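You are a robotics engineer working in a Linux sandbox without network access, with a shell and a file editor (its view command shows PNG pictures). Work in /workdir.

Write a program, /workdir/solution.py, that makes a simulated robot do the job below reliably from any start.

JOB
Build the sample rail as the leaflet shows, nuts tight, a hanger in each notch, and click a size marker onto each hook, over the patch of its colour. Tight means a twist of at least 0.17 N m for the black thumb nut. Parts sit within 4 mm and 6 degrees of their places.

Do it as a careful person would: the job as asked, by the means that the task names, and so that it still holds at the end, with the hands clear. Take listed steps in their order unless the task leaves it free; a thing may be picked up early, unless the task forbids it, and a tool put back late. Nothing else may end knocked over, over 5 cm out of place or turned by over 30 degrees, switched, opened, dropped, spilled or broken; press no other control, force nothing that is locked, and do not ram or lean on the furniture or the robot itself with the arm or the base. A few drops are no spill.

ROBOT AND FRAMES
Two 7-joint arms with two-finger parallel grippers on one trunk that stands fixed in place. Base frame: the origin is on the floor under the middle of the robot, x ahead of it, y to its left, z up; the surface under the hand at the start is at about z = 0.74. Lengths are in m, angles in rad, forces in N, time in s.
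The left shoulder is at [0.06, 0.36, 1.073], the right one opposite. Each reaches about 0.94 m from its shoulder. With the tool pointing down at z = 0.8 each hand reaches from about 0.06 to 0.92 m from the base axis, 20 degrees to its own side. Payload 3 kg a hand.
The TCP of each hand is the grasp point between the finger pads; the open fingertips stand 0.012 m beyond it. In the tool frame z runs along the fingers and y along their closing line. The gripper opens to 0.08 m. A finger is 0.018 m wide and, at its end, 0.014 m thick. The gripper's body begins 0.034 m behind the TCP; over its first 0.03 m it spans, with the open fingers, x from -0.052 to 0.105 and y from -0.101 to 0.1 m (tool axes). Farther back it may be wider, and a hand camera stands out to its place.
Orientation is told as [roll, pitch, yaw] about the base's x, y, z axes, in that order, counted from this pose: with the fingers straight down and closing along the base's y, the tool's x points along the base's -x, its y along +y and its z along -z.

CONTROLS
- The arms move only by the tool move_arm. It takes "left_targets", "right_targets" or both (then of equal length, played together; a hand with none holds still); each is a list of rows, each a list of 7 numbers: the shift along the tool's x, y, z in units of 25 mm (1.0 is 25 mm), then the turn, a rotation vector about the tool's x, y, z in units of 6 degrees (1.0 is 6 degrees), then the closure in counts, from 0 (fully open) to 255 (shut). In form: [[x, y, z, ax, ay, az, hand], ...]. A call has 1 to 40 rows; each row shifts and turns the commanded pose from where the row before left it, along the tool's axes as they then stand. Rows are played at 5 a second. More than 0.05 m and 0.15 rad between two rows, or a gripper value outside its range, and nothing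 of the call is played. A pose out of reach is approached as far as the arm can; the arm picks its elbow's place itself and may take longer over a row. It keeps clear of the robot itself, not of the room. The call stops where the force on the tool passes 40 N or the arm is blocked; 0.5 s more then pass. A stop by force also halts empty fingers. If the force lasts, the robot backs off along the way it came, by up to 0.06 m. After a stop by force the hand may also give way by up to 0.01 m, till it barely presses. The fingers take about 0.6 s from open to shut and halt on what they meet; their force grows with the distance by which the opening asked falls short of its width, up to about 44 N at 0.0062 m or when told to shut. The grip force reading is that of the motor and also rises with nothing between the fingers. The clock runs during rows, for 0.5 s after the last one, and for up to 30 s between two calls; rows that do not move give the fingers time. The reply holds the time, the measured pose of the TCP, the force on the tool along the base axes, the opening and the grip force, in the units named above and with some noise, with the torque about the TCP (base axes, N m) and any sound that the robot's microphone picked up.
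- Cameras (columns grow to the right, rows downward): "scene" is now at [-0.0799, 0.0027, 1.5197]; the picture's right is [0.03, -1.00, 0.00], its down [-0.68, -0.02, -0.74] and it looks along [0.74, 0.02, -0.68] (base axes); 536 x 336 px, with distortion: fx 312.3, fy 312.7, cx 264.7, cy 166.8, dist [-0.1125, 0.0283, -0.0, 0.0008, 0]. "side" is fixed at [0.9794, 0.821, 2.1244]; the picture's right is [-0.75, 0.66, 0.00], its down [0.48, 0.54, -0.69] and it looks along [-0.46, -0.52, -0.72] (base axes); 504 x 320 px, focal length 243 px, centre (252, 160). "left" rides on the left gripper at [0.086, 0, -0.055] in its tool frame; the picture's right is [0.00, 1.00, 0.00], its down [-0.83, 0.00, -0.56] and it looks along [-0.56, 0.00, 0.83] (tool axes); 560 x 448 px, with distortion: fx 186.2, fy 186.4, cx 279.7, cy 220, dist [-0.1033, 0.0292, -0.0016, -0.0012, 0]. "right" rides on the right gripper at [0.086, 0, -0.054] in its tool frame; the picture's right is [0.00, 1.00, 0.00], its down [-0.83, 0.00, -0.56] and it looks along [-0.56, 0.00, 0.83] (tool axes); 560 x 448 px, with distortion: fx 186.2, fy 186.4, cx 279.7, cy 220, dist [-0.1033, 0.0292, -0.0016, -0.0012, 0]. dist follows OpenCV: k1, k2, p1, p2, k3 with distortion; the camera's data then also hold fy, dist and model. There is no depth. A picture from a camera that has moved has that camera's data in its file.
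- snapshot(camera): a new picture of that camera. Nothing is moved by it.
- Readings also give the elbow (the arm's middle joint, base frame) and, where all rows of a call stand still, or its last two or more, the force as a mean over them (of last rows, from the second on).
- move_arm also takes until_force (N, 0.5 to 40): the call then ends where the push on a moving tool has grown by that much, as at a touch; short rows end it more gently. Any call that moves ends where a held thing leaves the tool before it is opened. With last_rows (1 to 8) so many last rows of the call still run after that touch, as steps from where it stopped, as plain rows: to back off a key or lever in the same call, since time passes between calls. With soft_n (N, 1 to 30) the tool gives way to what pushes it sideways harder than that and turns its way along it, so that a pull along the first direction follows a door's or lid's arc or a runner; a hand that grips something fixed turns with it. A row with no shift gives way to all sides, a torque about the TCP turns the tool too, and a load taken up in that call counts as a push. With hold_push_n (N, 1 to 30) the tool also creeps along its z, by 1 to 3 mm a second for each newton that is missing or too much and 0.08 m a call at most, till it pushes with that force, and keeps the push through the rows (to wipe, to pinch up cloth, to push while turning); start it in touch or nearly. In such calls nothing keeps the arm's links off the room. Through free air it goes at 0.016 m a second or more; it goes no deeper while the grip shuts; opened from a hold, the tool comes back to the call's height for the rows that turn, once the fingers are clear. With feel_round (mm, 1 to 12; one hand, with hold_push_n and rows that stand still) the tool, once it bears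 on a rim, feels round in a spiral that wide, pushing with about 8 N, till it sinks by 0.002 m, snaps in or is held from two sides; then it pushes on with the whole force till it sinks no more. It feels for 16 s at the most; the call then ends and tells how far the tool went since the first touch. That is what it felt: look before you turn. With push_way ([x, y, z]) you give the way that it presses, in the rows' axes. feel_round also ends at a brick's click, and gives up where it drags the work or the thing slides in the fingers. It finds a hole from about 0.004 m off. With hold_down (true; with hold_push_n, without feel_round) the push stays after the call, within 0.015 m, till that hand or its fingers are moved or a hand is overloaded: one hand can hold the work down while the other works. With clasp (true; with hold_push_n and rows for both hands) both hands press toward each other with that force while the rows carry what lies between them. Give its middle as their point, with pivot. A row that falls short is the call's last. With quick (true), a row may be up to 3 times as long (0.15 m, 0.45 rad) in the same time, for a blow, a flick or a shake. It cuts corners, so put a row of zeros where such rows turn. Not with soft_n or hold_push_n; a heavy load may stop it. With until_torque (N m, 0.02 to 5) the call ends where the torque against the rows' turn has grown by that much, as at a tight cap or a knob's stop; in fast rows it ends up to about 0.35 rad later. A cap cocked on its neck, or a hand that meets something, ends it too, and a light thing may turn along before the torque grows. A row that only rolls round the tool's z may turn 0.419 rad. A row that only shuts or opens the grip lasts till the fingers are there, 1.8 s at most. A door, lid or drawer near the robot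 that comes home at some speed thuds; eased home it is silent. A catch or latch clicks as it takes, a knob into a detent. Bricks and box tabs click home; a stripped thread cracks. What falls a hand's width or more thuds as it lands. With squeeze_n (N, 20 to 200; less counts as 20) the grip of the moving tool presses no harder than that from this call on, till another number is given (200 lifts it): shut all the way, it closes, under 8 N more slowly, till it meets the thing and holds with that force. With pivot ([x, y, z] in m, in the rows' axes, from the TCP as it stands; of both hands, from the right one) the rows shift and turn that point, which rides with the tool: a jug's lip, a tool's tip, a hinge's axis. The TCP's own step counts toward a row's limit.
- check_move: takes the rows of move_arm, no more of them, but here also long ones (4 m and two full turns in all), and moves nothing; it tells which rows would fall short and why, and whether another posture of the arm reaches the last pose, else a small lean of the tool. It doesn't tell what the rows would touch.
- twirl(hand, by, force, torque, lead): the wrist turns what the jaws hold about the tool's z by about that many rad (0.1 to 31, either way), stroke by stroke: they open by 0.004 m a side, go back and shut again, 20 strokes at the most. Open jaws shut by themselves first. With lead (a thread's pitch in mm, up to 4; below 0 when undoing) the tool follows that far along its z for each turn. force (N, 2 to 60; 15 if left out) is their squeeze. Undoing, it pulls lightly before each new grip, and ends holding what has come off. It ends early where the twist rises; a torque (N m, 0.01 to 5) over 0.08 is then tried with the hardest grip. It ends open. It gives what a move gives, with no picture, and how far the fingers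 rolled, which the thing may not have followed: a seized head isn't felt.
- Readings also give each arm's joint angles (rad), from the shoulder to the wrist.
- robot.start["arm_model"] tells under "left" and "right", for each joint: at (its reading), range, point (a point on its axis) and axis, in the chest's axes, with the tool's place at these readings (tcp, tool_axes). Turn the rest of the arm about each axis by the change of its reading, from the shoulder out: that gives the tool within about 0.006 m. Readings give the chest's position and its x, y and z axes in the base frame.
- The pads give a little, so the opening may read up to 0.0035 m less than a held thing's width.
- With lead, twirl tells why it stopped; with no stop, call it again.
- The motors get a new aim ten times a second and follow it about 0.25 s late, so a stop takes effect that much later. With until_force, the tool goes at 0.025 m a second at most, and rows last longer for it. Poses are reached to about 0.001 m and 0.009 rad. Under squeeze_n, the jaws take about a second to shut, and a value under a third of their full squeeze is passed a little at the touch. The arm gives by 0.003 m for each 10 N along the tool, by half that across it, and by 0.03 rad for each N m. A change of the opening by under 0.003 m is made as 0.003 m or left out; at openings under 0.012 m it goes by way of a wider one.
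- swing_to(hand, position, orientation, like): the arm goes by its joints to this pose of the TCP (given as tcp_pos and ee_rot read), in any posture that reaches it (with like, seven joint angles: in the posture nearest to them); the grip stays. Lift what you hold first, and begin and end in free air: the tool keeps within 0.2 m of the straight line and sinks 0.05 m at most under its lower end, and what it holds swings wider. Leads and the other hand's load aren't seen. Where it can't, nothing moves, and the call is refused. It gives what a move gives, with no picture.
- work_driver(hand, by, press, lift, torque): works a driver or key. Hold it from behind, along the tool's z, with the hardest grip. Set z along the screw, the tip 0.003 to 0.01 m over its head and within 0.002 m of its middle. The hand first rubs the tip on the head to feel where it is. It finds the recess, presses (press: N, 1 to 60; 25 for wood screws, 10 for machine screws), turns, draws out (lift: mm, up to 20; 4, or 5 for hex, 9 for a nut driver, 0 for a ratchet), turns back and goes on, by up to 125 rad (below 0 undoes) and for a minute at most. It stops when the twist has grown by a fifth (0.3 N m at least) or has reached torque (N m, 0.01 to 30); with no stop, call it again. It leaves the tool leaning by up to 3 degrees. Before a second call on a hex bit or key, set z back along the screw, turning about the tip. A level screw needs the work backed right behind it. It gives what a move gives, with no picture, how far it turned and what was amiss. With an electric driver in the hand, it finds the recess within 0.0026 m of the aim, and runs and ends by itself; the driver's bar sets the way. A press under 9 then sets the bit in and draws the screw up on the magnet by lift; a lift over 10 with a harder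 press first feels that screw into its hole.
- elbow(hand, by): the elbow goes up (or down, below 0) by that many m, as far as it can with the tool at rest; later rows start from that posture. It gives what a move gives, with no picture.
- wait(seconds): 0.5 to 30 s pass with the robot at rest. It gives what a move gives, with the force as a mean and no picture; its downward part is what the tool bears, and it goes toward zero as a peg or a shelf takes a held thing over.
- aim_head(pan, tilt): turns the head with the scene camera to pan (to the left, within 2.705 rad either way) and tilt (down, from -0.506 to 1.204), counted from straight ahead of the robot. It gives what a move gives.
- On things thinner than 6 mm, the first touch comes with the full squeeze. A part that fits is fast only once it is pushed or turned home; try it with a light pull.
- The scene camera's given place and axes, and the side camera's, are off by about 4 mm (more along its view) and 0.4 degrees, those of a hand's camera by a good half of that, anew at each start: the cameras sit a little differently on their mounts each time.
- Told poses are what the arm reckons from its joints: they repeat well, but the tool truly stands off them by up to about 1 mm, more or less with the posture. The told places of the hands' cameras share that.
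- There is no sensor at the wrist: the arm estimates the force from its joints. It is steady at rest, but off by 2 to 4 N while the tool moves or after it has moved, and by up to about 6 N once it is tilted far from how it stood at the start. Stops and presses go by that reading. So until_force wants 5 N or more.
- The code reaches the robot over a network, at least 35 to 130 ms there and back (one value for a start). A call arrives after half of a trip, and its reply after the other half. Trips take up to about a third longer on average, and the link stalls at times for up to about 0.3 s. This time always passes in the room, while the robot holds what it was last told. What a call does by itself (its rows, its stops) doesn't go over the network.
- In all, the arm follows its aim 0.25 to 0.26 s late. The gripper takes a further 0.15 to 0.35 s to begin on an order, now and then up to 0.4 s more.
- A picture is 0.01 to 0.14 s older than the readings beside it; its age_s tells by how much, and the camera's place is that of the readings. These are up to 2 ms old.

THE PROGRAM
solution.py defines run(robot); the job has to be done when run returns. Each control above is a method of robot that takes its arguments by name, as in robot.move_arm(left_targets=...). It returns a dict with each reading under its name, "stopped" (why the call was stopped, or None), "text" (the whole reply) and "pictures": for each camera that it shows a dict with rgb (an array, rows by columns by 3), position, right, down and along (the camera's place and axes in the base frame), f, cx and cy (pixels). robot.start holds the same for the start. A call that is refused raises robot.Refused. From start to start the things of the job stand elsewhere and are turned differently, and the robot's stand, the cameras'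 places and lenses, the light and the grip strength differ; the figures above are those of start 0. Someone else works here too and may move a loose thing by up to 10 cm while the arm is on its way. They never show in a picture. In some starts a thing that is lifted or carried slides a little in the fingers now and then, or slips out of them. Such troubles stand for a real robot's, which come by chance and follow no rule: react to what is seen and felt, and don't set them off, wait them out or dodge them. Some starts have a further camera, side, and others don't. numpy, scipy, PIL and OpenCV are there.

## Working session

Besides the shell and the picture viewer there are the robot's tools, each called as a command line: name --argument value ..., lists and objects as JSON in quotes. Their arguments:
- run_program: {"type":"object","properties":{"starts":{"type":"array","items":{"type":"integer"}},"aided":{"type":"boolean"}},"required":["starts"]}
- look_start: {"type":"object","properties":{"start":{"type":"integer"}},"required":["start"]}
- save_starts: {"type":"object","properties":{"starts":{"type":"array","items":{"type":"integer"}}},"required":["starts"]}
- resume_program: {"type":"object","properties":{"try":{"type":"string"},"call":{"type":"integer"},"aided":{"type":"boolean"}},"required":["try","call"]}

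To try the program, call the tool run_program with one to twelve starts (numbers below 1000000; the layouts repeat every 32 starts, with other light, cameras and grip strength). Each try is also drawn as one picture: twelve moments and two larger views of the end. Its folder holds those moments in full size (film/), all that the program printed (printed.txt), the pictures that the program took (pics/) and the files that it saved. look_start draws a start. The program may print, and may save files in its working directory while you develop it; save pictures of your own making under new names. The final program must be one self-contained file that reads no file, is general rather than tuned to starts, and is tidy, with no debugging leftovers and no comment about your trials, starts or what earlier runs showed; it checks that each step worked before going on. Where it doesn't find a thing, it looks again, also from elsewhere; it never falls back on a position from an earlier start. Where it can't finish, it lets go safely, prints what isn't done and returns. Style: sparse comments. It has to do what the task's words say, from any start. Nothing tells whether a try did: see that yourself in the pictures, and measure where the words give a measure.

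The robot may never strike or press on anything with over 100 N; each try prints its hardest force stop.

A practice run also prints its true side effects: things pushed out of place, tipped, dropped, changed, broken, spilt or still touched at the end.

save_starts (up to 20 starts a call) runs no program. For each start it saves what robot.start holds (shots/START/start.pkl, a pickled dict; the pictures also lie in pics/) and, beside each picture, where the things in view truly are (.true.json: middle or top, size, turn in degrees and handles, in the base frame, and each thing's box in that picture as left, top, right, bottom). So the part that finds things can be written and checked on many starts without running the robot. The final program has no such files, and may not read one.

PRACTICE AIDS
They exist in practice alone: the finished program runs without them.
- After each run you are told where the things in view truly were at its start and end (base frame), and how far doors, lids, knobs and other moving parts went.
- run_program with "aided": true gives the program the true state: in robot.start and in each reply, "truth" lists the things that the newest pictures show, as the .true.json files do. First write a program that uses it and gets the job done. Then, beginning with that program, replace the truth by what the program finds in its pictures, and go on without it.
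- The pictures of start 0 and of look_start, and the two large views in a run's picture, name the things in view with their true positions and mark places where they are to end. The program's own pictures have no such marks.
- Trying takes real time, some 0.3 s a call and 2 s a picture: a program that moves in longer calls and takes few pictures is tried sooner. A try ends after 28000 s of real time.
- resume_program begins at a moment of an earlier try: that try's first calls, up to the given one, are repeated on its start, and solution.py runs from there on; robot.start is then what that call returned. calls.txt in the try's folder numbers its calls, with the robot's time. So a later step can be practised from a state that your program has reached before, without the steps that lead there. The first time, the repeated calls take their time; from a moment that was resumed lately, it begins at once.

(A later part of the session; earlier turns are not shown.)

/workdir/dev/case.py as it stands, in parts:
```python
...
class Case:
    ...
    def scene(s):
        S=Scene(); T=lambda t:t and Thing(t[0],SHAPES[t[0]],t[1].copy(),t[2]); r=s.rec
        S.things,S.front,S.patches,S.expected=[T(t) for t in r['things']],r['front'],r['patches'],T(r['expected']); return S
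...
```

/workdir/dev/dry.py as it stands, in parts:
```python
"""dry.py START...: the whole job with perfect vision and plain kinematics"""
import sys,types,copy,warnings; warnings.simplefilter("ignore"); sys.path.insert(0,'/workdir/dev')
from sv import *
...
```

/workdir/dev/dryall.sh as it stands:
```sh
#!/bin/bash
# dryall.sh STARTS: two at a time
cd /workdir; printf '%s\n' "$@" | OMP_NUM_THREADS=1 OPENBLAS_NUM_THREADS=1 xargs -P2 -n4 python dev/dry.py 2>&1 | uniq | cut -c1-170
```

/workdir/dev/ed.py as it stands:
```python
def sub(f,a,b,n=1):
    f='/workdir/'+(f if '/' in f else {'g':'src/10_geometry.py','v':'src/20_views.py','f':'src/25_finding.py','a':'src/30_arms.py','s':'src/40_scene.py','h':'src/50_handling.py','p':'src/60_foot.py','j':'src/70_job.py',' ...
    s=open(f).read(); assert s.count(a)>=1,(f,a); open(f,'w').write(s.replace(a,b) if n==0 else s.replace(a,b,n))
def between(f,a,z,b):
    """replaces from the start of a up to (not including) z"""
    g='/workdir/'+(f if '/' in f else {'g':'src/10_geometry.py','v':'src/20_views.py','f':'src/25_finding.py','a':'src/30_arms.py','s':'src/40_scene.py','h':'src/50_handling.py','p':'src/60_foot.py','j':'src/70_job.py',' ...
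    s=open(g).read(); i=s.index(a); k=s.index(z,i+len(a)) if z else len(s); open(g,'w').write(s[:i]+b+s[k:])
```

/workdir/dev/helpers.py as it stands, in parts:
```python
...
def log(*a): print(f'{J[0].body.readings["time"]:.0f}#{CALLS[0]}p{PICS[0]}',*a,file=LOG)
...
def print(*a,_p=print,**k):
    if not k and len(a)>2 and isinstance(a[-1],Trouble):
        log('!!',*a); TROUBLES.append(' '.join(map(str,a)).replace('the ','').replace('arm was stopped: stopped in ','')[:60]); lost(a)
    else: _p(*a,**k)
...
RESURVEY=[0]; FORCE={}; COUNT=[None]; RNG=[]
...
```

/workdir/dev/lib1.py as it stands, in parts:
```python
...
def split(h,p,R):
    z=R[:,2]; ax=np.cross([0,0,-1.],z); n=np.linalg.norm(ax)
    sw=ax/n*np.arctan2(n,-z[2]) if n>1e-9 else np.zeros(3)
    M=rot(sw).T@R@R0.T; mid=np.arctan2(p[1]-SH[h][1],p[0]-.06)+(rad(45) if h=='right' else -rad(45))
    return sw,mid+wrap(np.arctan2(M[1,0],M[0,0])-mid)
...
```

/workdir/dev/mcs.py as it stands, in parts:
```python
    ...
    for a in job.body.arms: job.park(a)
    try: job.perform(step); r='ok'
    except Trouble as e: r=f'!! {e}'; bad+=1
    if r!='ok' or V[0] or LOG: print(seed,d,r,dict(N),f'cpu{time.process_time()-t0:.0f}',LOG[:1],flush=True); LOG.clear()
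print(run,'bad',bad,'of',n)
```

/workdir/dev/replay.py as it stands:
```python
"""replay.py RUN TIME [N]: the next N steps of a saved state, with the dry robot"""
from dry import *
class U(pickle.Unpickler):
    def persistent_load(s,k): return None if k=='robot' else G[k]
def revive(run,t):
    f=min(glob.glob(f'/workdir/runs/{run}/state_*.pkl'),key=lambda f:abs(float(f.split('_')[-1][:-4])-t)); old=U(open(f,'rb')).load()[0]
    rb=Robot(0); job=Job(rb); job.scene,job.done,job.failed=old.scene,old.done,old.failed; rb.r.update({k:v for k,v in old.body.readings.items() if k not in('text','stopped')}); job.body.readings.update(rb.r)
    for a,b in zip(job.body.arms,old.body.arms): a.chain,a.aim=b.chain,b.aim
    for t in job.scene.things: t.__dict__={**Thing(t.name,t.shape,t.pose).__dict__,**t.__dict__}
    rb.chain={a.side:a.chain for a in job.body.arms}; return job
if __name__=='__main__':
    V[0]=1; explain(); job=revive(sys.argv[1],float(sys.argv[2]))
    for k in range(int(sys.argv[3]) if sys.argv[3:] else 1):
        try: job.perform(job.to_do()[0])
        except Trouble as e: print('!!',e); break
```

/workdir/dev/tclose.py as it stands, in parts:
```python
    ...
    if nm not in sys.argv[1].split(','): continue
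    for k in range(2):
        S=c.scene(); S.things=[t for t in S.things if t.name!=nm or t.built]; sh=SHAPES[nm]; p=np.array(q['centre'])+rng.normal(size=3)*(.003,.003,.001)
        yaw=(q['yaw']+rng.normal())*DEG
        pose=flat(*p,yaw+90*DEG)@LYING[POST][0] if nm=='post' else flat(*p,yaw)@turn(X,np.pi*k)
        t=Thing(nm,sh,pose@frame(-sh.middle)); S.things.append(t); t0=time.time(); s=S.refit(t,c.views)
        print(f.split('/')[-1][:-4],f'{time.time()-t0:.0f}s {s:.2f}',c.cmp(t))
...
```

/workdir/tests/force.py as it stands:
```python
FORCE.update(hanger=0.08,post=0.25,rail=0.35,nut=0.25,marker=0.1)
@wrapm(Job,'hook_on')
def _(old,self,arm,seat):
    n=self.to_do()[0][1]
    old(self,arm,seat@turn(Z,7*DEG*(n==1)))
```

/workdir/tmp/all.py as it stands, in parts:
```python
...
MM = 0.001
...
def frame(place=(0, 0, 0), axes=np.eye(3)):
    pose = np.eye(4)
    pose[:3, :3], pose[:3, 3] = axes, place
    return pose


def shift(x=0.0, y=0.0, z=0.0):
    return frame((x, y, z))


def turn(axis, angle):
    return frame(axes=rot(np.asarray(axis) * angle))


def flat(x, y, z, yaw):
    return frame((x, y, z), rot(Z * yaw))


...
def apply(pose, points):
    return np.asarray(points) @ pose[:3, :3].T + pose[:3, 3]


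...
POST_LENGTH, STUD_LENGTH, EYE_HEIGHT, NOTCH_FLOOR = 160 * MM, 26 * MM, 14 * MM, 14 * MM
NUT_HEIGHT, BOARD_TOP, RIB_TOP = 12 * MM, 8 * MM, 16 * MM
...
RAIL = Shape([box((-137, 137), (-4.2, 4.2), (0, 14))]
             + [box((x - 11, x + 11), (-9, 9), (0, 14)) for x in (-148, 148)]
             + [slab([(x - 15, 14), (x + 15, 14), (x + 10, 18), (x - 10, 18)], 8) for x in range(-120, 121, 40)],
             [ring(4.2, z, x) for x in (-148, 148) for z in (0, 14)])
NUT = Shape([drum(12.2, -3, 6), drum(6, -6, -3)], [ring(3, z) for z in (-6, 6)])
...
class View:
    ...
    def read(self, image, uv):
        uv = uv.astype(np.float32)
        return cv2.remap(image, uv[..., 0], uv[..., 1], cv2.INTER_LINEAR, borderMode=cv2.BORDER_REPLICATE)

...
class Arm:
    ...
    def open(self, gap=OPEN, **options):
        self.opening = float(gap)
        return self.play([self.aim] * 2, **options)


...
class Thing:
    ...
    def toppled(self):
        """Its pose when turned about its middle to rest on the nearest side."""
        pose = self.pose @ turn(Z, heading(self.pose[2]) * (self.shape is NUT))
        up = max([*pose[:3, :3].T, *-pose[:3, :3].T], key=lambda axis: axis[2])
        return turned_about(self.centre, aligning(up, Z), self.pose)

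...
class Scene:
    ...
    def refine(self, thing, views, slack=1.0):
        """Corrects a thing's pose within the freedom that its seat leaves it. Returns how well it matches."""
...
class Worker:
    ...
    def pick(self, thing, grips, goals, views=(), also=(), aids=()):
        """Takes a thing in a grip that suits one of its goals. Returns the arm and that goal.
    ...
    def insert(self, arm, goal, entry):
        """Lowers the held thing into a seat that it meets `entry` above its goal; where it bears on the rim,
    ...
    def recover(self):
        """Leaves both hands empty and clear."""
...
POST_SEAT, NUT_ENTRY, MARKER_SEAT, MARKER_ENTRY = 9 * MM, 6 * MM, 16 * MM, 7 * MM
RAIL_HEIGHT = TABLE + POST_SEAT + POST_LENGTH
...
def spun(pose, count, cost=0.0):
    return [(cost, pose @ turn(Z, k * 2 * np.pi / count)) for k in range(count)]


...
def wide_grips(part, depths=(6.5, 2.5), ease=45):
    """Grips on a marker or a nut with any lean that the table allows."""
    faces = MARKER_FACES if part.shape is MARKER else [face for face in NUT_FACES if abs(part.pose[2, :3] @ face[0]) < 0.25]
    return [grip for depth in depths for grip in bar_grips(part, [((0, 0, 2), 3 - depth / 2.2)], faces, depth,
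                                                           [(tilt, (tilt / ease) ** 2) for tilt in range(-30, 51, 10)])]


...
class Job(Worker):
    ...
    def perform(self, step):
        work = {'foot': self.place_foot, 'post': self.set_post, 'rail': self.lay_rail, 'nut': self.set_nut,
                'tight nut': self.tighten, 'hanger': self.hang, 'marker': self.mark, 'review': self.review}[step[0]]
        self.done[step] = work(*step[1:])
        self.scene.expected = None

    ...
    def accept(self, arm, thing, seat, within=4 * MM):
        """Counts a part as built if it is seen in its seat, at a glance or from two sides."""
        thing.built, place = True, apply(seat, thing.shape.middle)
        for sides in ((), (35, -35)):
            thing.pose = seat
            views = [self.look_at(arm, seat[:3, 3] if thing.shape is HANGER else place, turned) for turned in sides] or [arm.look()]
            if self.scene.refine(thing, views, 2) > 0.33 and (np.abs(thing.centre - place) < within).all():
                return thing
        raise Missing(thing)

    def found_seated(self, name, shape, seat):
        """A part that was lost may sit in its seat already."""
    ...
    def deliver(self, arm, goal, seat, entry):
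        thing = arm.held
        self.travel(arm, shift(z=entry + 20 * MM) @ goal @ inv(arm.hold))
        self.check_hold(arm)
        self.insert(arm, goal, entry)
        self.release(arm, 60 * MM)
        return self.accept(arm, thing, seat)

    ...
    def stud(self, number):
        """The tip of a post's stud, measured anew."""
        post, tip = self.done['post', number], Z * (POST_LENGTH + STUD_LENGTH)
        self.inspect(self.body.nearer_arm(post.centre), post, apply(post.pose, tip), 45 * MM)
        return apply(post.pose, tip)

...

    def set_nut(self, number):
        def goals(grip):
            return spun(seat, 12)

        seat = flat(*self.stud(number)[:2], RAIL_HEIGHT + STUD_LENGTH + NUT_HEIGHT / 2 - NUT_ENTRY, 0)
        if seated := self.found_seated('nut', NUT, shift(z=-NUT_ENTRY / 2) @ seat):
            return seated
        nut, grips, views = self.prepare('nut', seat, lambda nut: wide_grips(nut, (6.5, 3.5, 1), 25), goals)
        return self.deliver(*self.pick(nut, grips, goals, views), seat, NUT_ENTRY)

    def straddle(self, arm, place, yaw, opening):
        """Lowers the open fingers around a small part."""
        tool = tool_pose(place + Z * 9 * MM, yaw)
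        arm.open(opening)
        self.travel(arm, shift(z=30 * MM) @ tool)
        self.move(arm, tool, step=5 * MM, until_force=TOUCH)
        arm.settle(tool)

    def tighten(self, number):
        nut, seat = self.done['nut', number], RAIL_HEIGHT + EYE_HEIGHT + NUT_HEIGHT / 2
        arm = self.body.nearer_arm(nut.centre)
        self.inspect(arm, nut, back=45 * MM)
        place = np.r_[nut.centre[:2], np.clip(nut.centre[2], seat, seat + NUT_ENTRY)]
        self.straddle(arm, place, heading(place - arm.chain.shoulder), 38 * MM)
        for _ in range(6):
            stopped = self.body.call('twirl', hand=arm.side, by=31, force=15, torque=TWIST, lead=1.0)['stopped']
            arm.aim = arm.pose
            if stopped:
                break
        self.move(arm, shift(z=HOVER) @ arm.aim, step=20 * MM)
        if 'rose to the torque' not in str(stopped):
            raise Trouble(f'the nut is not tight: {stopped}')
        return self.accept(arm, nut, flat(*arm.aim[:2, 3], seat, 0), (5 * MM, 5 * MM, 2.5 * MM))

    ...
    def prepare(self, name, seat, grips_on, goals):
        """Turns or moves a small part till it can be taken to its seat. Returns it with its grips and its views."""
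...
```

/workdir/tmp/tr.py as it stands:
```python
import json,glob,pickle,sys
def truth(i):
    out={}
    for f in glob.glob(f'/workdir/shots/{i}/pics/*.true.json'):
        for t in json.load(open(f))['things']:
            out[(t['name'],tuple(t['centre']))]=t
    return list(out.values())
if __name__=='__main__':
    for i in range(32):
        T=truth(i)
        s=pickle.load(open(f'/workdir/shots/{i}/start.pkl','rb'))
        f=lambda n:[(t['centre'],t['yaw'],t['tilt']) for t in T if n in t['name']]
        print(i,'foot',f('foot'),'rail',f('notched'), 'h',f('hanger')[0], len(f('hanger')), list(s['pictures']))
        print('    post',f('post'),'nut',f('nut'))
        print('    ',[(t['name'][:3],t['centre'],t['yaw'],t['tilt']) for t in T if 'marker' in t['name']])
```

```bash
cd /workdir; cat src/10_geometry.py | sed -n 95,257p
```

```text
def aligning(a, b):
    """The least rotation that takes direction a to b."""
    return rot(unit(np.cross(a, b)) * angle_between(a, b))


def distance(a, b):
    return np.linalg.norm(a[:3, 3] - b[:3, 3])


def tool_pose(place, yaw=0.0, pitch=0.0):
    return frame(place, rot(Z * yaw) @ rot(Y * pitch) @ TOOL_DOWN)


# ---------------------------------------------------------------- shapes of the parts (given in mm)

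def box(xs, ys, zs):
    return np.array(list(itertools.product(xs, ys, zs)), float)


def ring(radius, z, x=0.0, sides=12):
    a = np.linspace(0, 2 * np.pi, sides + 1)
    return np.c_[x + radius * np.cos(a), radius * np.sin(a), np.full(sides + 1, z)]


def drum(radius, bottom, top, x=0.0):
    return np.r_[ring(radius, bottom, x), ring(radius, top, x)]


def slab(outline, thickness):
    return np.array([(x, y, z) for x, z in outline for y in (-thickness / 2, thickness / 2)], float)


def square(x, y, z, half_x, half_y):
    return [(x + i * half_x, y + j * half_y, z) for i, j in ((-1, -1), (1, -1), (1, 1), (-1, 1), (-1, -1))]


class Shape:
    """A union of convex solids and of lines drawn on them, with sample points along all edges."""

    def __init__(self, solids, lines=(), step=2.0):
        hulls = [ConvexHull(np.asarray(s, float) * MM) for s in solids]
        self.planes = [np.unique(h.equations.round(7), axis=0) for h in hulls]
        self.solids = [h.points[h.vertices] for h in hulls]
        self.corners = np.concatenate(self.solids or [np.zeros((1, 3))])
        self.middle, self.half = (self.corners.min(0) + self.corners.max(0)) / 2, np.ptp(self.corners, axis=0) / 2
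        self.radius = np.linalg.norm(self.half)
        self.step = step * MM
        rows = []
        for k, hull in enumerate(hulls):
            for i, neighbours in enumerate(hull.neighbors):
                for j in neighbours[neighbours > i]:
                    normals = hull.equations[[i, j], :3]
                    if normals[0] @ normals[1] < 0.99:
                        ends = hull.points[np.intersect1d(hull.simplices[i], hull.simplices[j])]
                        edge = self._samples(*ends, normals)
                        for other in self.planes[:k] + self.planes[k + 1:]:
                            edge = edge[(edge[:, :3] @ other[:, :3].T + other[:, 3]).max(1) > 0.05 * MM]
                        rows.append(edge)
        for line in lines:
            line = np.asarray(line, float) * MM
            rows += [self._samples(a, b, np.zeros((2, 3))) for a, b in zip(line, line[1:])]
        rows = np.concatenate(rows)
        self.points, self.tangents, self.normals = rows[:, :3], rows[:, 3:6], rows[:, 6:].reshape(-1, 2, 3)
        self.sharp = (self.normals[:, 0] * self.normals[:, 1]).sum(1) < 0.6

    def _samples(self, a, b, normals):
        n = max(1, round(np.linalg.norm(b - a) / self.step))
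        points = a + np.outer((np.arange(n) + 0.5) / n, b - a)
        return np.c_[points, np.tile(np.r_[(b - a) / n, normals.ravel()], (n, 1))]

    def details(self):
        """A bar without the long edges of its body, which any straight line would match."""
        length, rest = self.half.argmax(), copy.copy(self)
        body = self.solids[0][:, length]
        keep = (np.abs(unit(self.tangents)[:, length]) < 0.95) | (np.abs(self.points[:, length] - body.mean()) > np.ptp(body) / 2)
        rest.points, rest.tangents, rest.normals, rest.sharp = (a[keep] for a in (self.points, self.tangents, self.normals, self.sharp))
        return rest

    def gap(self, points):
        """A lower bound of each point's distance from the shape, below 0 inside."""
        return np.min([(points @ p[:, :3].T + p[:, 3]).max(-1) for p in self.planes], axis=0)

    def least_gap(self, points, enough):
        near = (np.abs(points - self.middle) < self.half + enough).all(1)
        return self.gap(points[near]).min(initial=enough) if near.any() else enough

    def hides(self, points, eye, margin):
        """Which of the points the shape, grown by margin, hides from the eye."""
        hidden = np.zeros(len(points), bool)
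        if np.linalg.norm(np.cross(unit(points - eye), self.middle - eye), axis=1).min(initial=9) > self.radius + margin:
            return hidden
        for p in self.planes:
            near = points @ p[:, :3].T + p[:, 3] - margin
            rate = (eye - points) @ p[:, :3].T + 1e-12
            enter = np.where(rate < 0, -near / rate, 0).max(1)
            leave = np.where(rate > 0, -near / rate, 1).min(1)
            hidden |= enter < leave
        return hidden


SOCKET_X, SOCKET_TOP, PLATE_TOP = 148 * MM, 39 * MM, 10 * MM
POST_LENGTH, STUD_LENGTH, EYE_HEIGHT, NOTCH_FLOOR = 160 * MM, 26 * MM, 14 * MM, 14 * MM
NUT_HEIGHT, BOARD_TOP, RIB_TOP = 12 * MM, 8 * MM, 16 * MM
HANGER_DROP, HANGER_PITCH = 116 * MM, 36 * MM
NOTCHES = (np.arange(6) - 2.5) * 40 * MM
PATCHES = np.array([(x, -46 * MM, PLATE_TOP) for x in NOTCHES])

FOOT = Shape([box((-172, 172), (-60, 60), (0, 10))]
             + [box((x - 13.5, x + 13.5), (-13.5, 13.5), (10, 39)) for x in (-148, 148)],
             [square(x / MM, -46, 10, 9.5, 8.5) for x in NOTCHES], step=3)
POST = Shape([box((-9, 9), (-9, 9), (0, 160)), drum(2.5, 160, 186)])
RAIL = Shape([box((-137, 137), (-4.2, 4.2), (0, 14))]
             + [box((x - 11, x + 11), (-9, 9), (0, 14)) for x in (-148, 148)]
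             + [slab([(x - 15, 14), (x + 15, 14), (x + 10, 18), (x - 10, 18)], 8) for x in range(-120, 121, 40)],
             [ring(4.2, z, x) for x in (-148, 148) for z in (0, 14)])
NUT = Shape([drum(12.2, -3, 6), drum(6, -6, -3)], [ring(3, z) for z in (-6, 6)])
MARKER = Shape([box((-14, 14), (-8, 8), (-10, 10))], step=1.5)
HANGER = Shape([slab(outline, 7) for outline in (
    [(-116, -116), (116, -116), (117, -109), (-117, -109)],
    [(-19, -61), (19, -61), (19, -49.5), (-19, -49.5)],
    [(-10, -49.5), (4, -49.5), (-8, -26), (-17, -26)],
    [(-17, -26), (-8, -26), (-5.5, 0), (-13.5, 0)],
    [(-13.5, 0), (13.5, 0), (12, 6), (-12, 6)],
    [(5.5, 0), (13.5, 0), (14, -12), (8, -14)],
    *([(s * 19, -61), (s * 19, -49.5), (s * 117, -85), (s * 112, -95)] for s in (-1, 1)),
    *([(s * 117, -85), (s * 120, -94), (s * 117, -109), (s * 112, -109), (s * 112, -95)] for s in (-1, 1)))]
    + [slab([(-8, 6), (8, 6), (6, 13), (-6, 13)], 3)])
HANGER_CORE = np.concatenate([np.linspace((a, 0, b), (c, 0, d), n) for a, b, c, d, n in (
    (-114, -112, 114, -112, 13), (-114, -92, -19, -56, 7), (114, -92, 19, -56, 7), (-2, -52, -12, -26, 3),
    (-11, -14, -9, 2, 2), (0, 4, 10, -8, 2))]) * MM
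BOARD = Shape([box((-165, 165), (-105, 105), (0, 8))]
              + [box((x - 4, x + 4), (y, 95), (8, 16)) for x, y in ((-100, -42), (0, -42), (100, 61))], step=4)
RACK = Shape([box((-125, 125), (-111, 111), (0, 8))], step=6)
PEGS = Shape([box((x - 6, x + 6), (-100, 100), (8, 26)) for x in (-60, 60)], step=6)
LEAFLET = Shape([box((0, 3), (-211, 211), (0, 300))], step=8)
CLUTTER = Shape([box((-20, 200), (215, 700), (0, 100))], step=10)
EDGE = Shape([], [[(0, -400, 0), (0, 400, 0)]], step=6)
PADS = Shape([], [[(9.9, s * 42.6, 7.8), (9.9, s * 48.5, 7.8), (9.9, s * 48.5, -5.7), (-8.1, s * 48.5, -5.7),
                   (-8.1, s * 40.6, -5.7)] for s in (-1, 1)], step=1)
FINGER = Shape([box((-10, 10), (0, 13.5), (-7, 11.5)),
                np.r_[box((-10, 10), (8, 14), (-7,)), box((-11, 11), (10, 27), (-25, -34))]])
PALM = Shape([box((-23, 23), (-102, 102), (-120, -34)), box((-52, -23), (-17, 17), (-85, -44)),
              drum(45, -260, -120)], step=5)
CAMERA = Shape([slab([(89, -48), (108, -70), (92, -86), (72, -62)], 28),
                slab([(80, -64), (80, -80), (23, -104), (23, -90)], 14)], step=4)
FOREARM = Shape([drum(52, -55, 130)[:, [0, 2, 1]], np.r_[box((-48, 48), (55, 125), (0,)), drum(60, 200, 390)]], step=15)


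def gripper(pose, gap):
    """The gripper's pieces with their poses; the camera comes last."""
    return [(FINGER, pose @ shift(y=gap / 2)), (FINGER, pose @ turn(Z, np.pi) @ shift(y=gap / 2)),
            (PALM, pose), (CAMERA, pose)]


def resting(shape, attitude, level):
    """The shape's pose with its middle over the origin and its underside `level` above the table."""
    pose = attitude @ frame(-shape.middle)
    return shift(z=TABLE + level - apply(pose, shape.corners)[:, 2].min()) @ pose


def turned_about(point, rotation, pose):
    return frame(point, rotation) @ frame(-point) @ pose
```

```bash
cd /workdir/dev; cat > ../tmp/e.py <<'EOF'
import sys; sys.path.insert(0,'/workdir/dev')
from ed import *
between('j','    def set_nut(self, number):','    def straddle','''    def set_nut(self, number):
        """A nut goes on hub first; one that cannot be turned over holds the other way up as well."""
        def goals(grip):
            return spun(seat, 12) + spun(seat @ turn(X, np.pi), 12) * (len(self.failed) > 1)

        seat = flat(*self.stud(number)[:2], RAIL_HEIGHT + STUD_LENGTH + NUT_HEIGHT / 2 - NUT_ENTRY, 0)
        if seated := self.found_seated('nut', NUT, shift(z=-NUT_ENTRY / 2) @ seat):
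            return seated
        nut, grips, views = self.prepare('nut', seat, lambda nut: wide_grips(nut, (6.5, 3.5, 1), 25), goals)
        arm, goal = self.pick(nut, grips, goals, views)
        return self.deliver(arm, goal, goal, NUT_ENTRY)

''')
sub('j',"return self.accept(arm, nut, flat(*arm.aim[:2, 3], seat, 0), (5 * MM, 5 * MM, 2.5 * MM))","return self.accept(arm, nut, frame((*arm.aim[:2, 3], seat), nut.toppled[:3, :3]), (5 * MM, 5 * MM, 2.5 * MM))")
sub('dev/mcs.py',"""    try: job.perform(step); r='ok'
    except Trouble as e: r=f'!! {e}'; bad+=1
""","""    for k in range(2):
        try: job.perform(step); r='ok'+'2'*k; break
        except Trouble as e: r=f'!! {e}'; job.failed=[job.bound_for]*2; job.recover()
    else: bad+=1
""")
EOF
python ../tmp/e.py; export OMP_NUM_THREADS=1 OPENBLAS_NUM_THREADS=1; (timeout 560 python mcs.py nut 022_start236 24 > ../tmp/m1.txt 2>&1 &  timeout 560 python mcs.py nut 022_start233 17 > ../tmp/m2.txt 2>&1; wait); cat ../tmp/m1.txt ../tmp/m2.txt
```

```text
0 [ 63. -46.  22.] y0.14 tilt90 !! no grip on the nut will do {} cpu22 []
2 [-110.  -40.   22.] y-0.03 tilt90 !! no grip on the nut will do {} cpu23 []
4 [204.   2.   6.] y0.27 tilt180 ok2 {'nut': 3} cpu57 []
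10 [210. -58.   6.] y0.28 tilt180 !! no grip on the nut will do {} cpu110 []
11 [-162.   86.    6.] y-0.11 tilt180 !! no grip on the nut will do {} cpu84 []
14 [152. -28.  16.] y0.22 tilt0 !! no grip on the nut will do {} cpu21 []
0 [ 63. -46.  22.] y0.11 tilt90 !! no grip on the nut will do {} cpu23 []
2 [-110.  -40.   22.] y-0.07 tilt90 !! no grip on the nut will do {} cpu26 []
4 [ 49. -25.  16.] y0.09 tilt180 ok2 {'nut': 1} cpu71 []
5 [-122.  -13.   16.] y-0.08 tilt180 !! no grip on the nut will do {} cpu80 []
6 [ 18. -31.  16.] y0.06 tilt180 ok2 {'nut': 1} cpu74 []
7 [58. 79.  6.] y0.10 tilt180 ok2 {'nut': 2} cpu76 []
10 [210. -58.   6.] y0.25 tilt180 !! no grip on the nut will do {} cpu80 []
14 [152. -28.  16.] y0.19 tilt0 !! no grip on the nut will do {} cpu20 []
```

```bash
cd /workdir/dev; sed -n 80,140p dry.py; export OMP_NUM_THREADS=1 OPENBLAS_NUM_THREADS=1; timeout 500 python mcs.py nut 022_start236 =11,14 v 2>&1 | cut -c1-220 | uniq | head -50
```

```text
    t=named(T,'notched')[0]; A('rail',RAIL,flat(*t['centre'][:2],0,t['yaw']*DEG)@resting(RAIL,turn(X,t['tilt']*DEG),RIB_TOP if t['centre'][2]>.76 else BOARD_TOP))
    def lean(t,sh,p):
        c=[turned_about(p[:3,3],rot(a*(t['tilt']%90 if t['tilt']%90<45 else 90-t['tilt']%90)*DEG),p) for a in (B[:3,:3]@rot(Z*k*np.pi/4)@X for k in range(8))]
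        return max(c,key=lambda q:clearance([(sh,shift(z=.03)@q)],[(BOARD,shift(z=.03)@B)]))
    for t in named(T,'nut'): A('nut',NUT,lean(t,NUT,flat(*t['centre'],0)))
    for c in COLOURS:
        for t in named(T,c)[:1]: A(c,MARKER,lean(t,MARKER,flat(*t['centre'],t['yaw']*DEG)@turn(X,np.round(t['tilt']/90)*np.pi/2)))
    G['fit']=REALFIT; S.find_front([View(rb.start['pictures'][k]) for k in('left','right','scene')]); G['fit']=lambda shape,start,*a,**k:(start,0.8)
    A('leaflet',LEAFLET,shift(S.front+.403,.03,TABLE)@turn(Y,29*DEG)); A('clutter',CLUTTER,shift(S.front+.403,.03,TABLE)); S.patches=list(COLOURS)
    for n in PARTS:
        while S.lacks(n):
            p=B@flat(rng.uniform(-.15,.15),rng.uniform(-.09,-.03),0,rng.uniform(0,7))@shift(z=-TABLE)@resting(*((NUT,np.eye(4)) if n=='nut' else (MARKER,LYING[RAIL][1])),BOARD_TOP)
            if clearance([(MARKER,shift(z=.02)@p)],[(t.shape,shift(z=.02)@t.pose) for t in S.things if t.name!='board'])>.012: A(n,NUT if n=='nut' else MARKER,p)
    return job
@wrapm(Worker,'look_at')
def _(old,s,arm,point,turned,back=.055):
    try: return old(s,arm,point,turned,back)
    except Trouble:
        if V[0]:
            p=frame(point,rot(Z*heading(point-arm.chain.shoulder)))@tool_pose(Z*back,turned*DEG); room,q,f=arm.chain.solve([p])
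            print('  look',ftool(arm,p),room,q,s.awkwardness(arm,[p]),clearance(arm.pieces(p),s.obstacles(arm)),clearance([(FOREARM,f[0])],s.obstacles(arm)))
        raise
TRIES=G['TRIES']=3
@wrapm(Job,'perform')
def _(old,s,step):
    if V[0]: print('==',*step)
    old(s,step)
if __name__=='__main__':
    V[0]='v' in sys.argv
    for i in [int(a) for a in sys.argv[1:] if a!='v']:
        N.clear(); TOP.clear(); LOG.clear(); t0=time.process_time(); job=make(i); job.build(); F=job.scene.the('foot').pose
        low=[t[1] for t in TOP if t[0]]
        print(i,'left',job.to_do()[:1],'n',N['foot'],sum(N.values())-N['foot'],'foot',np.round(F[:2,3],2),round(heading(F[:3,0])/DEG),'top',round(max(low,default=0),2),f't{job.body.readings["time"]:.0f} cpu{time.process_time()-t0:.0f}',LOG[:1],flush=True)
        if not job.to_do(): pickle.dump({'things':[(t.name,t.pose,t.built) for t in job.scene.things]},open(f'/workdir/tmp/dry{i}.pkl','wb'))
def why(s,thing,grips,goals,also=()):
    S=s.scene; print(' why',thing.name,show(thing.pose),len(grips)); C=collections.Counter()
    for arm in s.body.arms:
        aw=s.awkwardness(arm,[g.pose for g in grips]) if grips else []
        for g,a in zip(grips,aw):
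            if a==np.inf: C[arm.side,'pick reach']+=1; continue
            c=[(clearance(gripper(g.pose,g.opening),[(t.shape,t.pose)]),t.name) for t in S.things if t is not thing]; c=min(c)
            if c[0]<-.0005: C[arm.side,'pick hits','table' if clearance(gripper(g.pose,g.opening),[(NUT,shift(z=3))])<=c[0] else c[1]]+=1; C['best']=max(C.get('best',-99),round(c[0]*1e3,1)); continue
            T=[p@inv(g.hold(g.pose)) for _,p in goals(g)]
            if not T: C[arm.side,'no goals']+=1; continue
            w=s.awkwardness(arm,T)
            C[arm.side,'goal reach' if w.min()==np.inf else 'goal tight' if min(s.tightness([t],g.opening,S.others(thing)) for t,x in zip(T,w) if x<np.inf)==np.inf else 'other']+=1
    print('  ',dict(C))
def explain():
    @wrapm(Worker,'pick')
    def _(old,s,t,grips,goals,views=(),also=(),aids=()):
        try: return old(s,t,grips,goals,views,also,aids)
        except Trouble as e:
            if 'no grip' in str(e): why(s,t,grips,goals,also)
            raise
    @wrapm(Worker,'travel')
    def _(old,s,arm,goal,*a):
        try: return old(s,arm,goal,*a)
        except Trouble:
            print(' route',arm.held and arm.held.name,ftool(arm,arm.aim),'->',ftool(arm,goal)); O=s.obstacles(arm)
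            for h in(0.95,1.04,1.13):
                up,over=s.raised(arm,arm.aim,h),s.raised(arm,goal,h)
== nut 1
 why nut [ 602.9 -108.9  746.1] [180.    0.   28.2] 432
   {('left', 'pick reach'): 138, ('left', 'pick hits', 'post'): 84, 'best': np.float64(-2.0), ('left', 'pick hits', 'foot'): 34, ('left', 'pick hits', 'rail'): 18, ('left', 'pick hits', 'board'): 158, ('right', 'pick hit
== nut 1
 why nut [ 602.9 -108.9  746.1] [180.    0.   28.2] 432
   {('left', 'pick reach'): 138, ('left', 'pick hits', 'post'): 84, 'best': np.float64(-2.0), ('left', 'pick hits', 'foot'): 34, ('left', 'pick hits', 'rail'): 18, ('left', 'pick hits', 'board'): 158, ('right', 'pick hit
11 [-162.   86.    6.] y-0.11 tilt180 !! no grip on the nut will do {} cpu81 []
== nut 1
 why nut [656.7 220.8 756.1] [  0.   0. -15.] 432
   {('left', 'pick reach'): 177, ('left', 'pick hits', 'rail'): 107, 'best': np.float64(-3.6), ('left', 'pick hits', 'post'): 100, ('left', 'pick hits', 'foot'): 31, ('left', 'pick hits', 'hanger'): 17, ('right', 'pick h
== nut 1
 why nut [656.7 220.8 756.1] [  0.   0. -15.] 432
   {('left', 'pick reach'): 177, ('left', 'pick hits', 'rail'): 107, 'best': np.float64(-3.6), ('left', 'pick hits', 'post'): 100, ('left', 'pick hits', 'foot'): 31, ('left', 'pick hits', 'hanger'): 17, ('right', 'pick h
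14 [152. -28.  16.] y0.22 tilt0 !! no grip on the nut will do {} cpu24 []
022_start236 bad 2 of =11,14
```

```bash
cd /workdir; timeout 570 dev/dryall.sh 0 1 2 3 4 5 6 7
```

```text
4 left [] n 5 24 foot [ 0.63 -0.01] 97 top 0.82 t1007 cpu117 []
0 left [] n 9 23 foot [0.7  0.06] 122 top 0.82 t1026 cpu120 []
1 left [] n 11 20 foot [0.67 0.04] 90 top 0.82 t991 cpu94 []
5 left [] n 15 25 foot [0.66 0.1 ] 95 top 0.82 t1178 cpu143 []
2 left [] n 2 21 foot [0.71 0.01] -84 top 0.82 t810 cpu85 []
6 left [] n 2 23 foot [0.67 0.05] 94 top 0.82 t886 cpu100 []
3 left [] n 7 24 foot [0.67 0.02] 91 top 0.85 t1035 cpu125 []
7 left [] n 2 23 foot [0.66 0.03] 93 top 0.82 t887 cpu99 []
```

```bash
cd /workdir; python - <<'EOF'
import glob,re,collections,numpy as np
D=collections.defaultdict(list)
for f in glob.glob('runs/02[012]*/log.txt'):
    L=open(f).read().split('\n')
    for i,l in enumerate(L):
        if ' insert ' in l:
            for m in L[i+1:i+4]:
                r=re.search(r'refine (\d) s(\S+) (\w+)',m)
                if r: D[r[3] if r[3] in('post','rail','nut') else 'marker'].append(float(r[2])); break
for k,v in D.items(): print(k,len(v),np.sort(v)[:8],np.median(v))
EOF
```

```text
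marker 148 [0.48 0.49 0.51 0.52 0.54 0.54 0.54 0.54] 0.68
```

```bash
cd /workdir; grep -A4 -m6 ' insert ' runs/022_start236/log.txt | cut -c1-150; ls runs | tail -22; grep -h -A3 ' insert ' runs/02[3-9]*/log.txt runs/03*/log.txt 2>/dev/null | cut -c1-140 | head -30
```

```text
452#249p41   insert [0. 0.] [ 0.3 -0.2  0.1] [-3.2  0.6  1.5] [-0.49  0.06 -0.15]
454#252p42   refine 1 s0.78  post [684, -79, 842] err[0.4, 0.5, 0.0] y98.2 t0.4 /y10 t0
456#253p42 == post 2 cpu60 [-0.2, 0.4]
471#259p44   refit 2 s0.78  foot [657, 66, 760] err[0.3, -0.0, 0.5] y100.6 t0.0 /y100 t0
483#265p46   refit 2 s0.71  post [713, -248, 765] err[0.3, 0.1, 0.0] y-54.7 t90.0 /y-90 t90
--
509#279p48   insert [0. 0.] [-0.2  1.   0.1] [-3.9 -0.4  4.7] [-0.02  0.16 -0.41]
512#282p49   refine 1 s0.74  post [630, 211, 842] err[-1.0, -0.7, 0.0] y101.1 t0.3 /y10 t0
513#283p49 == rail cpu63 [0.0, 1.1]
522#288p51   refit 2 s0.57  post [684, -79, 842] err[-0.1, 0.6, 0.4] y100.0 t0.2 /y10 t0
531#293p53   refit 2 s0.67  post [630, 212, 842] err[-0.5, -0.4, 0.0] y100.6 t0.3 /y10 t0
--
673#369p73   insert [0. 0.] [ 0.2  0.3 -0.1] [-1.9 -1.3  5.4] [ 0.21 -0.4  -0.09]
677#372p74   refine 1 s0.69  nut [684, -79, 935] err[0.2, 0.5, -0.1] y-0.0 t3.4 /y180 t0
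678#373p74 == tight nut 1 cpu86 [-0.3, 0.1]
685#378p76   refit 2 s0.67  nut [684, -79, 935] err[-0.2, -0.1, 0.2] y-0.0 t2.9 /y180 t0
755#385p76   twirl 17.628 7 None [] [ 0.6838 -0.0796  0.9408]
--
924#415p83   insert [0. 0.] [ 0.2 -0.3 -1.4] [-0.5 -2.8  3. ] [ 0.16  0.07 -0.01]
928#418p84   refine 1 s0.59  nut [630, 211, 935] err[0.2, -0.7, -0.0] y-0.0 t2.2 /y-37 t0
929#419p84 == tight nut 2 cpu90 [-0.2, 0.5]
939#424p86   refit 2 s0.69  nut [630, 212, 935] err[0.0, -0.2, -0.3] y0.0 t1.9 /y-37 t0
1012#431p86   twirl 19.548 7 None [] [0.629  0.212  0.9405]
--
1708#794p161   insert [0. 0.] [1.  0.5 2. ] [-0.6 -1.3  2.4] [-0.1  -0.02 -0.07]
1714#800p161   press 19 [-0.2  0.1  1.9] [-0.1 -1.9  4.3] 
1718#804p162   refine 1 s0.65 c0.9 yellow [675, -27, 940] err[-0.0, 2.7, -1.4] y-169.9 t2.4 /y-170 t0
1728#811p162    ['heard: snap'] [[-1.4, -3.9, 20.4]]
1729#812p162   press 31 [ 0.5 -0.6  0.8] [-0.1 -1.3  2.3] heard: snap
--
1814#862p173   insert [0. 0.] [0.9 0.4 2.1] [-0.4  0.   1.2] [-0.05  0.05 -0.03]
1820#867p173    ['heard: snap'] [[-1.3, -0.9, 16.7]]
1821#868p173   press 19 [-0.4  0.2  1.1] [-0.7 -0.1  1. ] heard: snap
1825#872p174   refine 1 s0.71 c1.1 orange [669, 9, 939] err[-0.1, 2.1, -1.2] y-162.8 t1.1 /y18 t0
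1826#873p174 == marker 2 cpu171 [0.2, -0.1]
022_start227
022_start229
022_start230
022_start231
022_start233
022_start236
022_start241
022_start250
022_start252
022_start253
022_start255
023_start226
024_start231
025_start255
026_start233
027_start226
030_start241
031_start227
032_start229
033_start250
034_start7
035_start7
```

```bash
cd /workdir; python - <<'EOF'
import glob,re,collections,numpy as np
D=collections.defaultdict(list)
for f in glob.glob('runs/02[012]*/log.txt'):
    L=open(f).read().split('\n')
    for i,l in enumerate(L):
        if ' insert ' in l:
            for m in L[i+1:i+4]:
                r=re.search(r'refine (\d) s(\S+) +(\w+)',m)
                if r: D[r[3] if r[3] in('post','rail','nut') else 'marker'].append(float(r[2])); break
for k,v in D.items(): print(k,len(v),np.sort(v)[:8],np.median(v))
EOF
grep -n -B2 -A12 -m1 'refine 1 s0.41' runs/022_start250/log.txt | cut -c1-170; cat runs/033_start250/log.txt | cut -c1-200 | head
```

```text
post 67 [0.56 0.57 0.57 0.58 0.58 0.6  0.6  0.62] 0.74
rail 27 [0.64 0.66 0.67 0.68 0.72 0.72 0.73 0.74] 0.78
nut 53 [0.19 0.4  0.42 0.45 0.49 0.49 0.51 0.52] 0.62
marker 148 [0.48 0.49 0.51 0.52 0.54 0.54 0.54 0.54] 0.68
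85-709#331p82   refit 2 s0.62  post [633, -141, 841] err[0.5, -0.2, -1.2] y84.5 t0.4 /y-4 t0
86-719#336p84   refit 2 s0.48  post [652, 157, 842] err[1.5, 1.3, -0.0] y84.8 t1.4 /y-94 t1
87:719#337p85   refine 1 s0.41  rail [640, 6, 918] err[-1.9, -5.7, -12.9] y86.7 t0.0 /y86 t5
88-720#338p85 == nut 1 cpu200 [0.8, -0.1]
89-724#340p85   swing left [-0.529, -0.421, 0.171, 2.475, 0.08, 1.082, -0.408]
90-730#344p87   refit 2 s0.61  post [632, -141, 841] err[0.3, -0.0, -1.0] y84.5 t0.6 /y-4 t0
91-737#348p89   refit 2 s0.78  nut [882, -356, 754] err[0.3, -0.6, 0.0] y-0.0 t0.0 /y177 t0
92-737#348p89   refit 2 s0.74 c0.2 blue [896.1, -404.5, 756.0] y25.5 t90.0
93-737#348p89   refit 2 s0.76  nut [886, -301, 754] err[0.6, -0.4, 0.0] y-0.0 t0.0 /y177 t0
94-744#351p90   refine 3 s0.80  nut [882, -356, 754] err[0.2, -0.7, 0.0] y-0.0 t0.0 /y177 t0
95-748#354p90   grasp gap22.5 40.4 r[882, -356, 764] lean[4, -14] spin15
96-749#355p90   picked [-0.3  1.   0. ] [0. 0. 0.] tilt-15 -> r[632, -141, 945] lean[11, -11] spin45 cpu1.5
97-753#357p91   hold [0.56 0.49] gap22.5 d[0.0, 0.0, 0.0][0.0, 0.0, 0.0] nut [633, -141, 962] err[0.2, -1.0, -0.6] y29.9 t0.2 /y-160 t0 | before [0.2, -1.0, -0.6]
98-756#360p91    ['stopped in row 1 (right hand): the force on the tool passed its limit at 43 N (the readings are from after the stop); the commanded pose is now the mea
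99-758#362p91    ["stopped in row 5 (right hand): the force on the tool changed by as much as was asked; the commanded pose now lies on the row's line, as far along as th
```

```bash
cd /workdir; cat tests/cap2.py; cat tests/nutside.py; grep -n '#28[0-9]\|#29[0-9]\|#27[0-9]' runs/022_start250/log.txt | cut -c1-220; ls runs/022_start250 | head -30; cat dev/build.py
```

```text
def run(robot):
    J[0]=job=resumed(robot); job.recover(); foot=job.scene.the('foot'); p=foot.pose
    for n in SOCKETS:
        foot.pose=p; s=apply(p,(SOCKETS[n],0,SOCKET_TOP)); job.inspect(job.body.nearer_arm(s),foot,s)
def run(robot):
    J[0]=job=Job(robot); job.survey()
    nut,arm=job.fetch('nut',shift(.6,-.3,.75)); views=job.inspect(arm,nut)
    axes=[rot(Z*a*DEG)@X for a in range(0,360,15)]
    grips=[Grip(nut,np.zeros(3),a,24*MM,1.5*MM,-30) for a in axes]
    arm,_=job.pick(nut,grips,lambda g:[(0,shift(-.05,0,.06)@nut.pose)],views)
    arm.move(shift(-.05,0,.06)@arm.aim,rest=2); v=arm.look(); nut.pose=v.tool@arm.hold; record('close',job.scene,[v])
    home=arm.aim; job.travel(arm,tool_pose((.62,-.06,1.02),0,0)); arm.move(frame((.62,-.06,1.02),rot(X*70*DEG))@tool_pose((0,0,0)),rest=2); nut.pose=arm.pose@arm.hold
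    o=arm.other
    for p,y in(((.62,.09,1.1),-90),((.70,.1,1.1),-60)):
        o.move(tool_pose(p,y*DEG)@turn(Y,0*DEG),rest=2); record('close',job.scene,[o.look()])
    job.park(o); job.put_back(arm)
73:516#270p56 survey 0.547 foot[641, 8, 760] leaf[1037, -17, 870] boar[774, -327, 748] rack[723, 314, 744] pegs[723, 314, 757] hang[721, 296, 812] hang[717, 260, 812] hang[713, 224, 812] hang[725, 331, 812] hang[729, 367
74:560#283p61   swing right [-0.377, -0.412, 0.03, 2.475, 0.014, 1.079, -0.356]
75:560#284p62 survey 0.547 foot[641, 8, 760] leaf[1041, -15, 870] boar[774, -327, 748] rack[723, 314, 744] pegs[723, 314, 757] hang[717, 260, 812] hang[713, 224, 812] hang[721, 295, 812] hang[725, 331, 812] hang[729, 367
76:591#285p62 == rail cpu129 [0.1, 0.0]
77:597#289p64   refit 2 s0.62  post [632, -141, 841] err[0.4, -0.1, -0.7] y84.6 t0.4 /y-4 t0
78:606#294p66   refit 2 s0.47  post [652, 158, 842] err[0.8, 1.6, 0.1] y84.4 t1.2 /y-94 t1
79:606#295p67   refine 1 s0.43  rail [647, 12, 919] err[4.5, 0.0, -12.4] y87.4 t0.0 /y86 t5
80:612#299p69   refine 2 s0.36  rail [648, 13, 917] err[5.6, 1.2, -13.6] y87.3 t0.0 /y86 t5
81:612#299p69 !! rail - no rail is to be seen
calls.txt
end_truth.pkl
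film.png
log.txt
printed.txt
solution.py
state_1058.9.pkl
state_1067.7.pkl
state_1147.0.pkl
state_1156.0.pkl
state_1231.5.pkl
state_1239.5.pkl
state_1318.9.pkl
state_1327.0.pkl
state_1407.8.pkl
state_1416.0.pkl
state_1491.9.pkl
state_1500.1.pkl
state_1555.6.pkl
state_1611.1.pkl
state_1668.5.pkl
state_1714.0.pkl
state_1755.2.pkl
state_1825.7.pkl
state_1914.1.pkl
state_1965.3.pkl
state_2033.2.pkl
state_2119.9.pkl
state_2197.9.pkl
state_2284.6.pkl
"""build.py [test.py]: solution.py from src/*.py (+ dev helpers and a test); without a test the #dev lines are stripped"""
import sys,glob
src=''.join(open(f).read() for f in sorted(glob.glob('/workdir/src/*.py')))
if len(sys.argv)>1: src+='\n\n'+open('/workdir/dev/helpers.py').read()+''.join('\n\n'+open(f).read() for f in sys.argv[1:])
else: src=''.join(l for l in src.splitlines(True) if not l.rstrip().endswith('#dev'))
compile(src,'solution.py','exec'); open('/workdir/solution.py','w').write(src); print(len(src.splitlines()),'lines')
```

```bash
cd /workdir; cat > tmp/e.py <<'EOF'
import sys; sys.path.insert(0,'/workdir/dev')
from ed import *
sub('j',"        thing.built, place = True, apply(seat, thing.shape.middle)\n","        thing.built, place, needed = True, apply(seat, thing.shape.middle), 0.52 if thing.shape is RAIL else 0.33\n")
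sub('j',"if self.scene.refine(thing, views, 2) > 0.33 and","if self.scene.refine(thing, views, 2) > needed and")
EOF
python tmp/e.py; cat > tests/r1.py <<'EOF'
RESURVEY[0]=1
def WANT(step): return step[0] in('rail',) or step==('nut',1)
EOF
python dev/build.py tests/r1.py && python dev/smoke.py 40 2>&1 | tail -3
```

```text
2306 lines
AttributeError: 'NoneType' object has no attribute 'centre'
```

resume_program --try "022_start250" --call 285 --aided true

```text
start 250: the program ran to its end; ended at 744 s after 83 calls; force stops 0; side effects: none; picture: runs/036_start250/film.png
truly, at the start (base frame, m): rail foot middle [0.751, 0.003, 0.759], turned -44.0 degrees; rail post middle [0.734, -0.295, 0.765], turned -93.0 degrees; rail post middle [0.731, -0.342, 0.765], turned -93.0 degrees; notched rail middle [0.778, -0.249, 0.765], turned -3.0 degrees; small hanger middle [0.731, 0.403, 0.812], turned -6.0 degrees; small hanger middle [0.727, 0.367, 0.812], turned -6.0 degrees; small hanger middle [0.724, 0.331, 0.812], turned -6.0 degrees; small hanger middle [0.72, 0.295, 0.812], turned -6.0 degrees; small hanger middle [0.716, 0.259, 0.812], turned -6.0 degrees; small hanger middle [0.712, 0.224, 0.812], turned -6.0 degrees; black thumb nut middle [0.885, -0.301, 0.754], turned 177.0 degrees; black thumb nut middle [0.882, -0.355, 0.754], turned 177.0 degrees; yellow size marker middle [0.801, -0.447, 0.752], turned 146.0 degrees; orange size marker middle [0.613, -0.414, 0.756], turned 18.0 degrees; red size marker middle [0.85, -0.406, 0.758], turned -3.0 degrees; purple size marker middle [0.731, -0.443, 0.751], turned 4.0 degrees
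truly, at the end (base frame, m): rail foot middle [0.642, 0.007, 0.759], turned 86.0 degrees; rail post middle [0.632, -0.141, 0.842], turned -4.0 degrees; rail post middle [0.651, 0.154, 0.842], turned -94.0 degrees; notched rail middle [0.641, 0.008, 0.918], turned 86.0 degrees; small hanger middle [0.731, 0.403, 0.812], turned -6.0 degrees; small hanger middle [0.727, 0.367, 0.812], turned -6.0 degrees; small hanger middle [0.724, 0.331, 0.812], turned -6.0 degrees; small hanger middle [0.72, 0.295, 0.812], turned -6.0 degrees; small hanger middle [0.716, 0.259, 0.812], turned -6.0 degrees; small hanger middle [0.712, 0.224, 0.812], turned -6.0 degrees; black thumb nut middle [0.632, -0.14, 0.935], turned -125.0 degrees; black thumb nut middle [0.882, -0.355, 0.754], turned 177.0 degrees; yellow size marker middle [0.801, -0.447, 0.752], turned 146.0 degrees; orange size marker middle [0.613, -0.414, 0.756], turned 18.0 degrees; red size marker middle [0.85, -0.406, 0.758], turned -3.0 degrees; purple size marker middle [0.731, -0.443, 0.751], turned 4.0 degrees
JUDGE ['nut[1.0, -0.0, 6.0]a0t0', 'nut[-295.0, -0.0, 6.0]a0t0'] 1.5 0 0
```

```bash
cd /workdir; python dev/build.py tests/force.py && python dev/smoke.py 40 2>&1 | tail -3; df -h /workdir | tail -1
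```

```text
2309 lines
<run_path>.Trouble: move_arm was refused: enough


/dev/vda        252G  3.3G   78G   5% /
```

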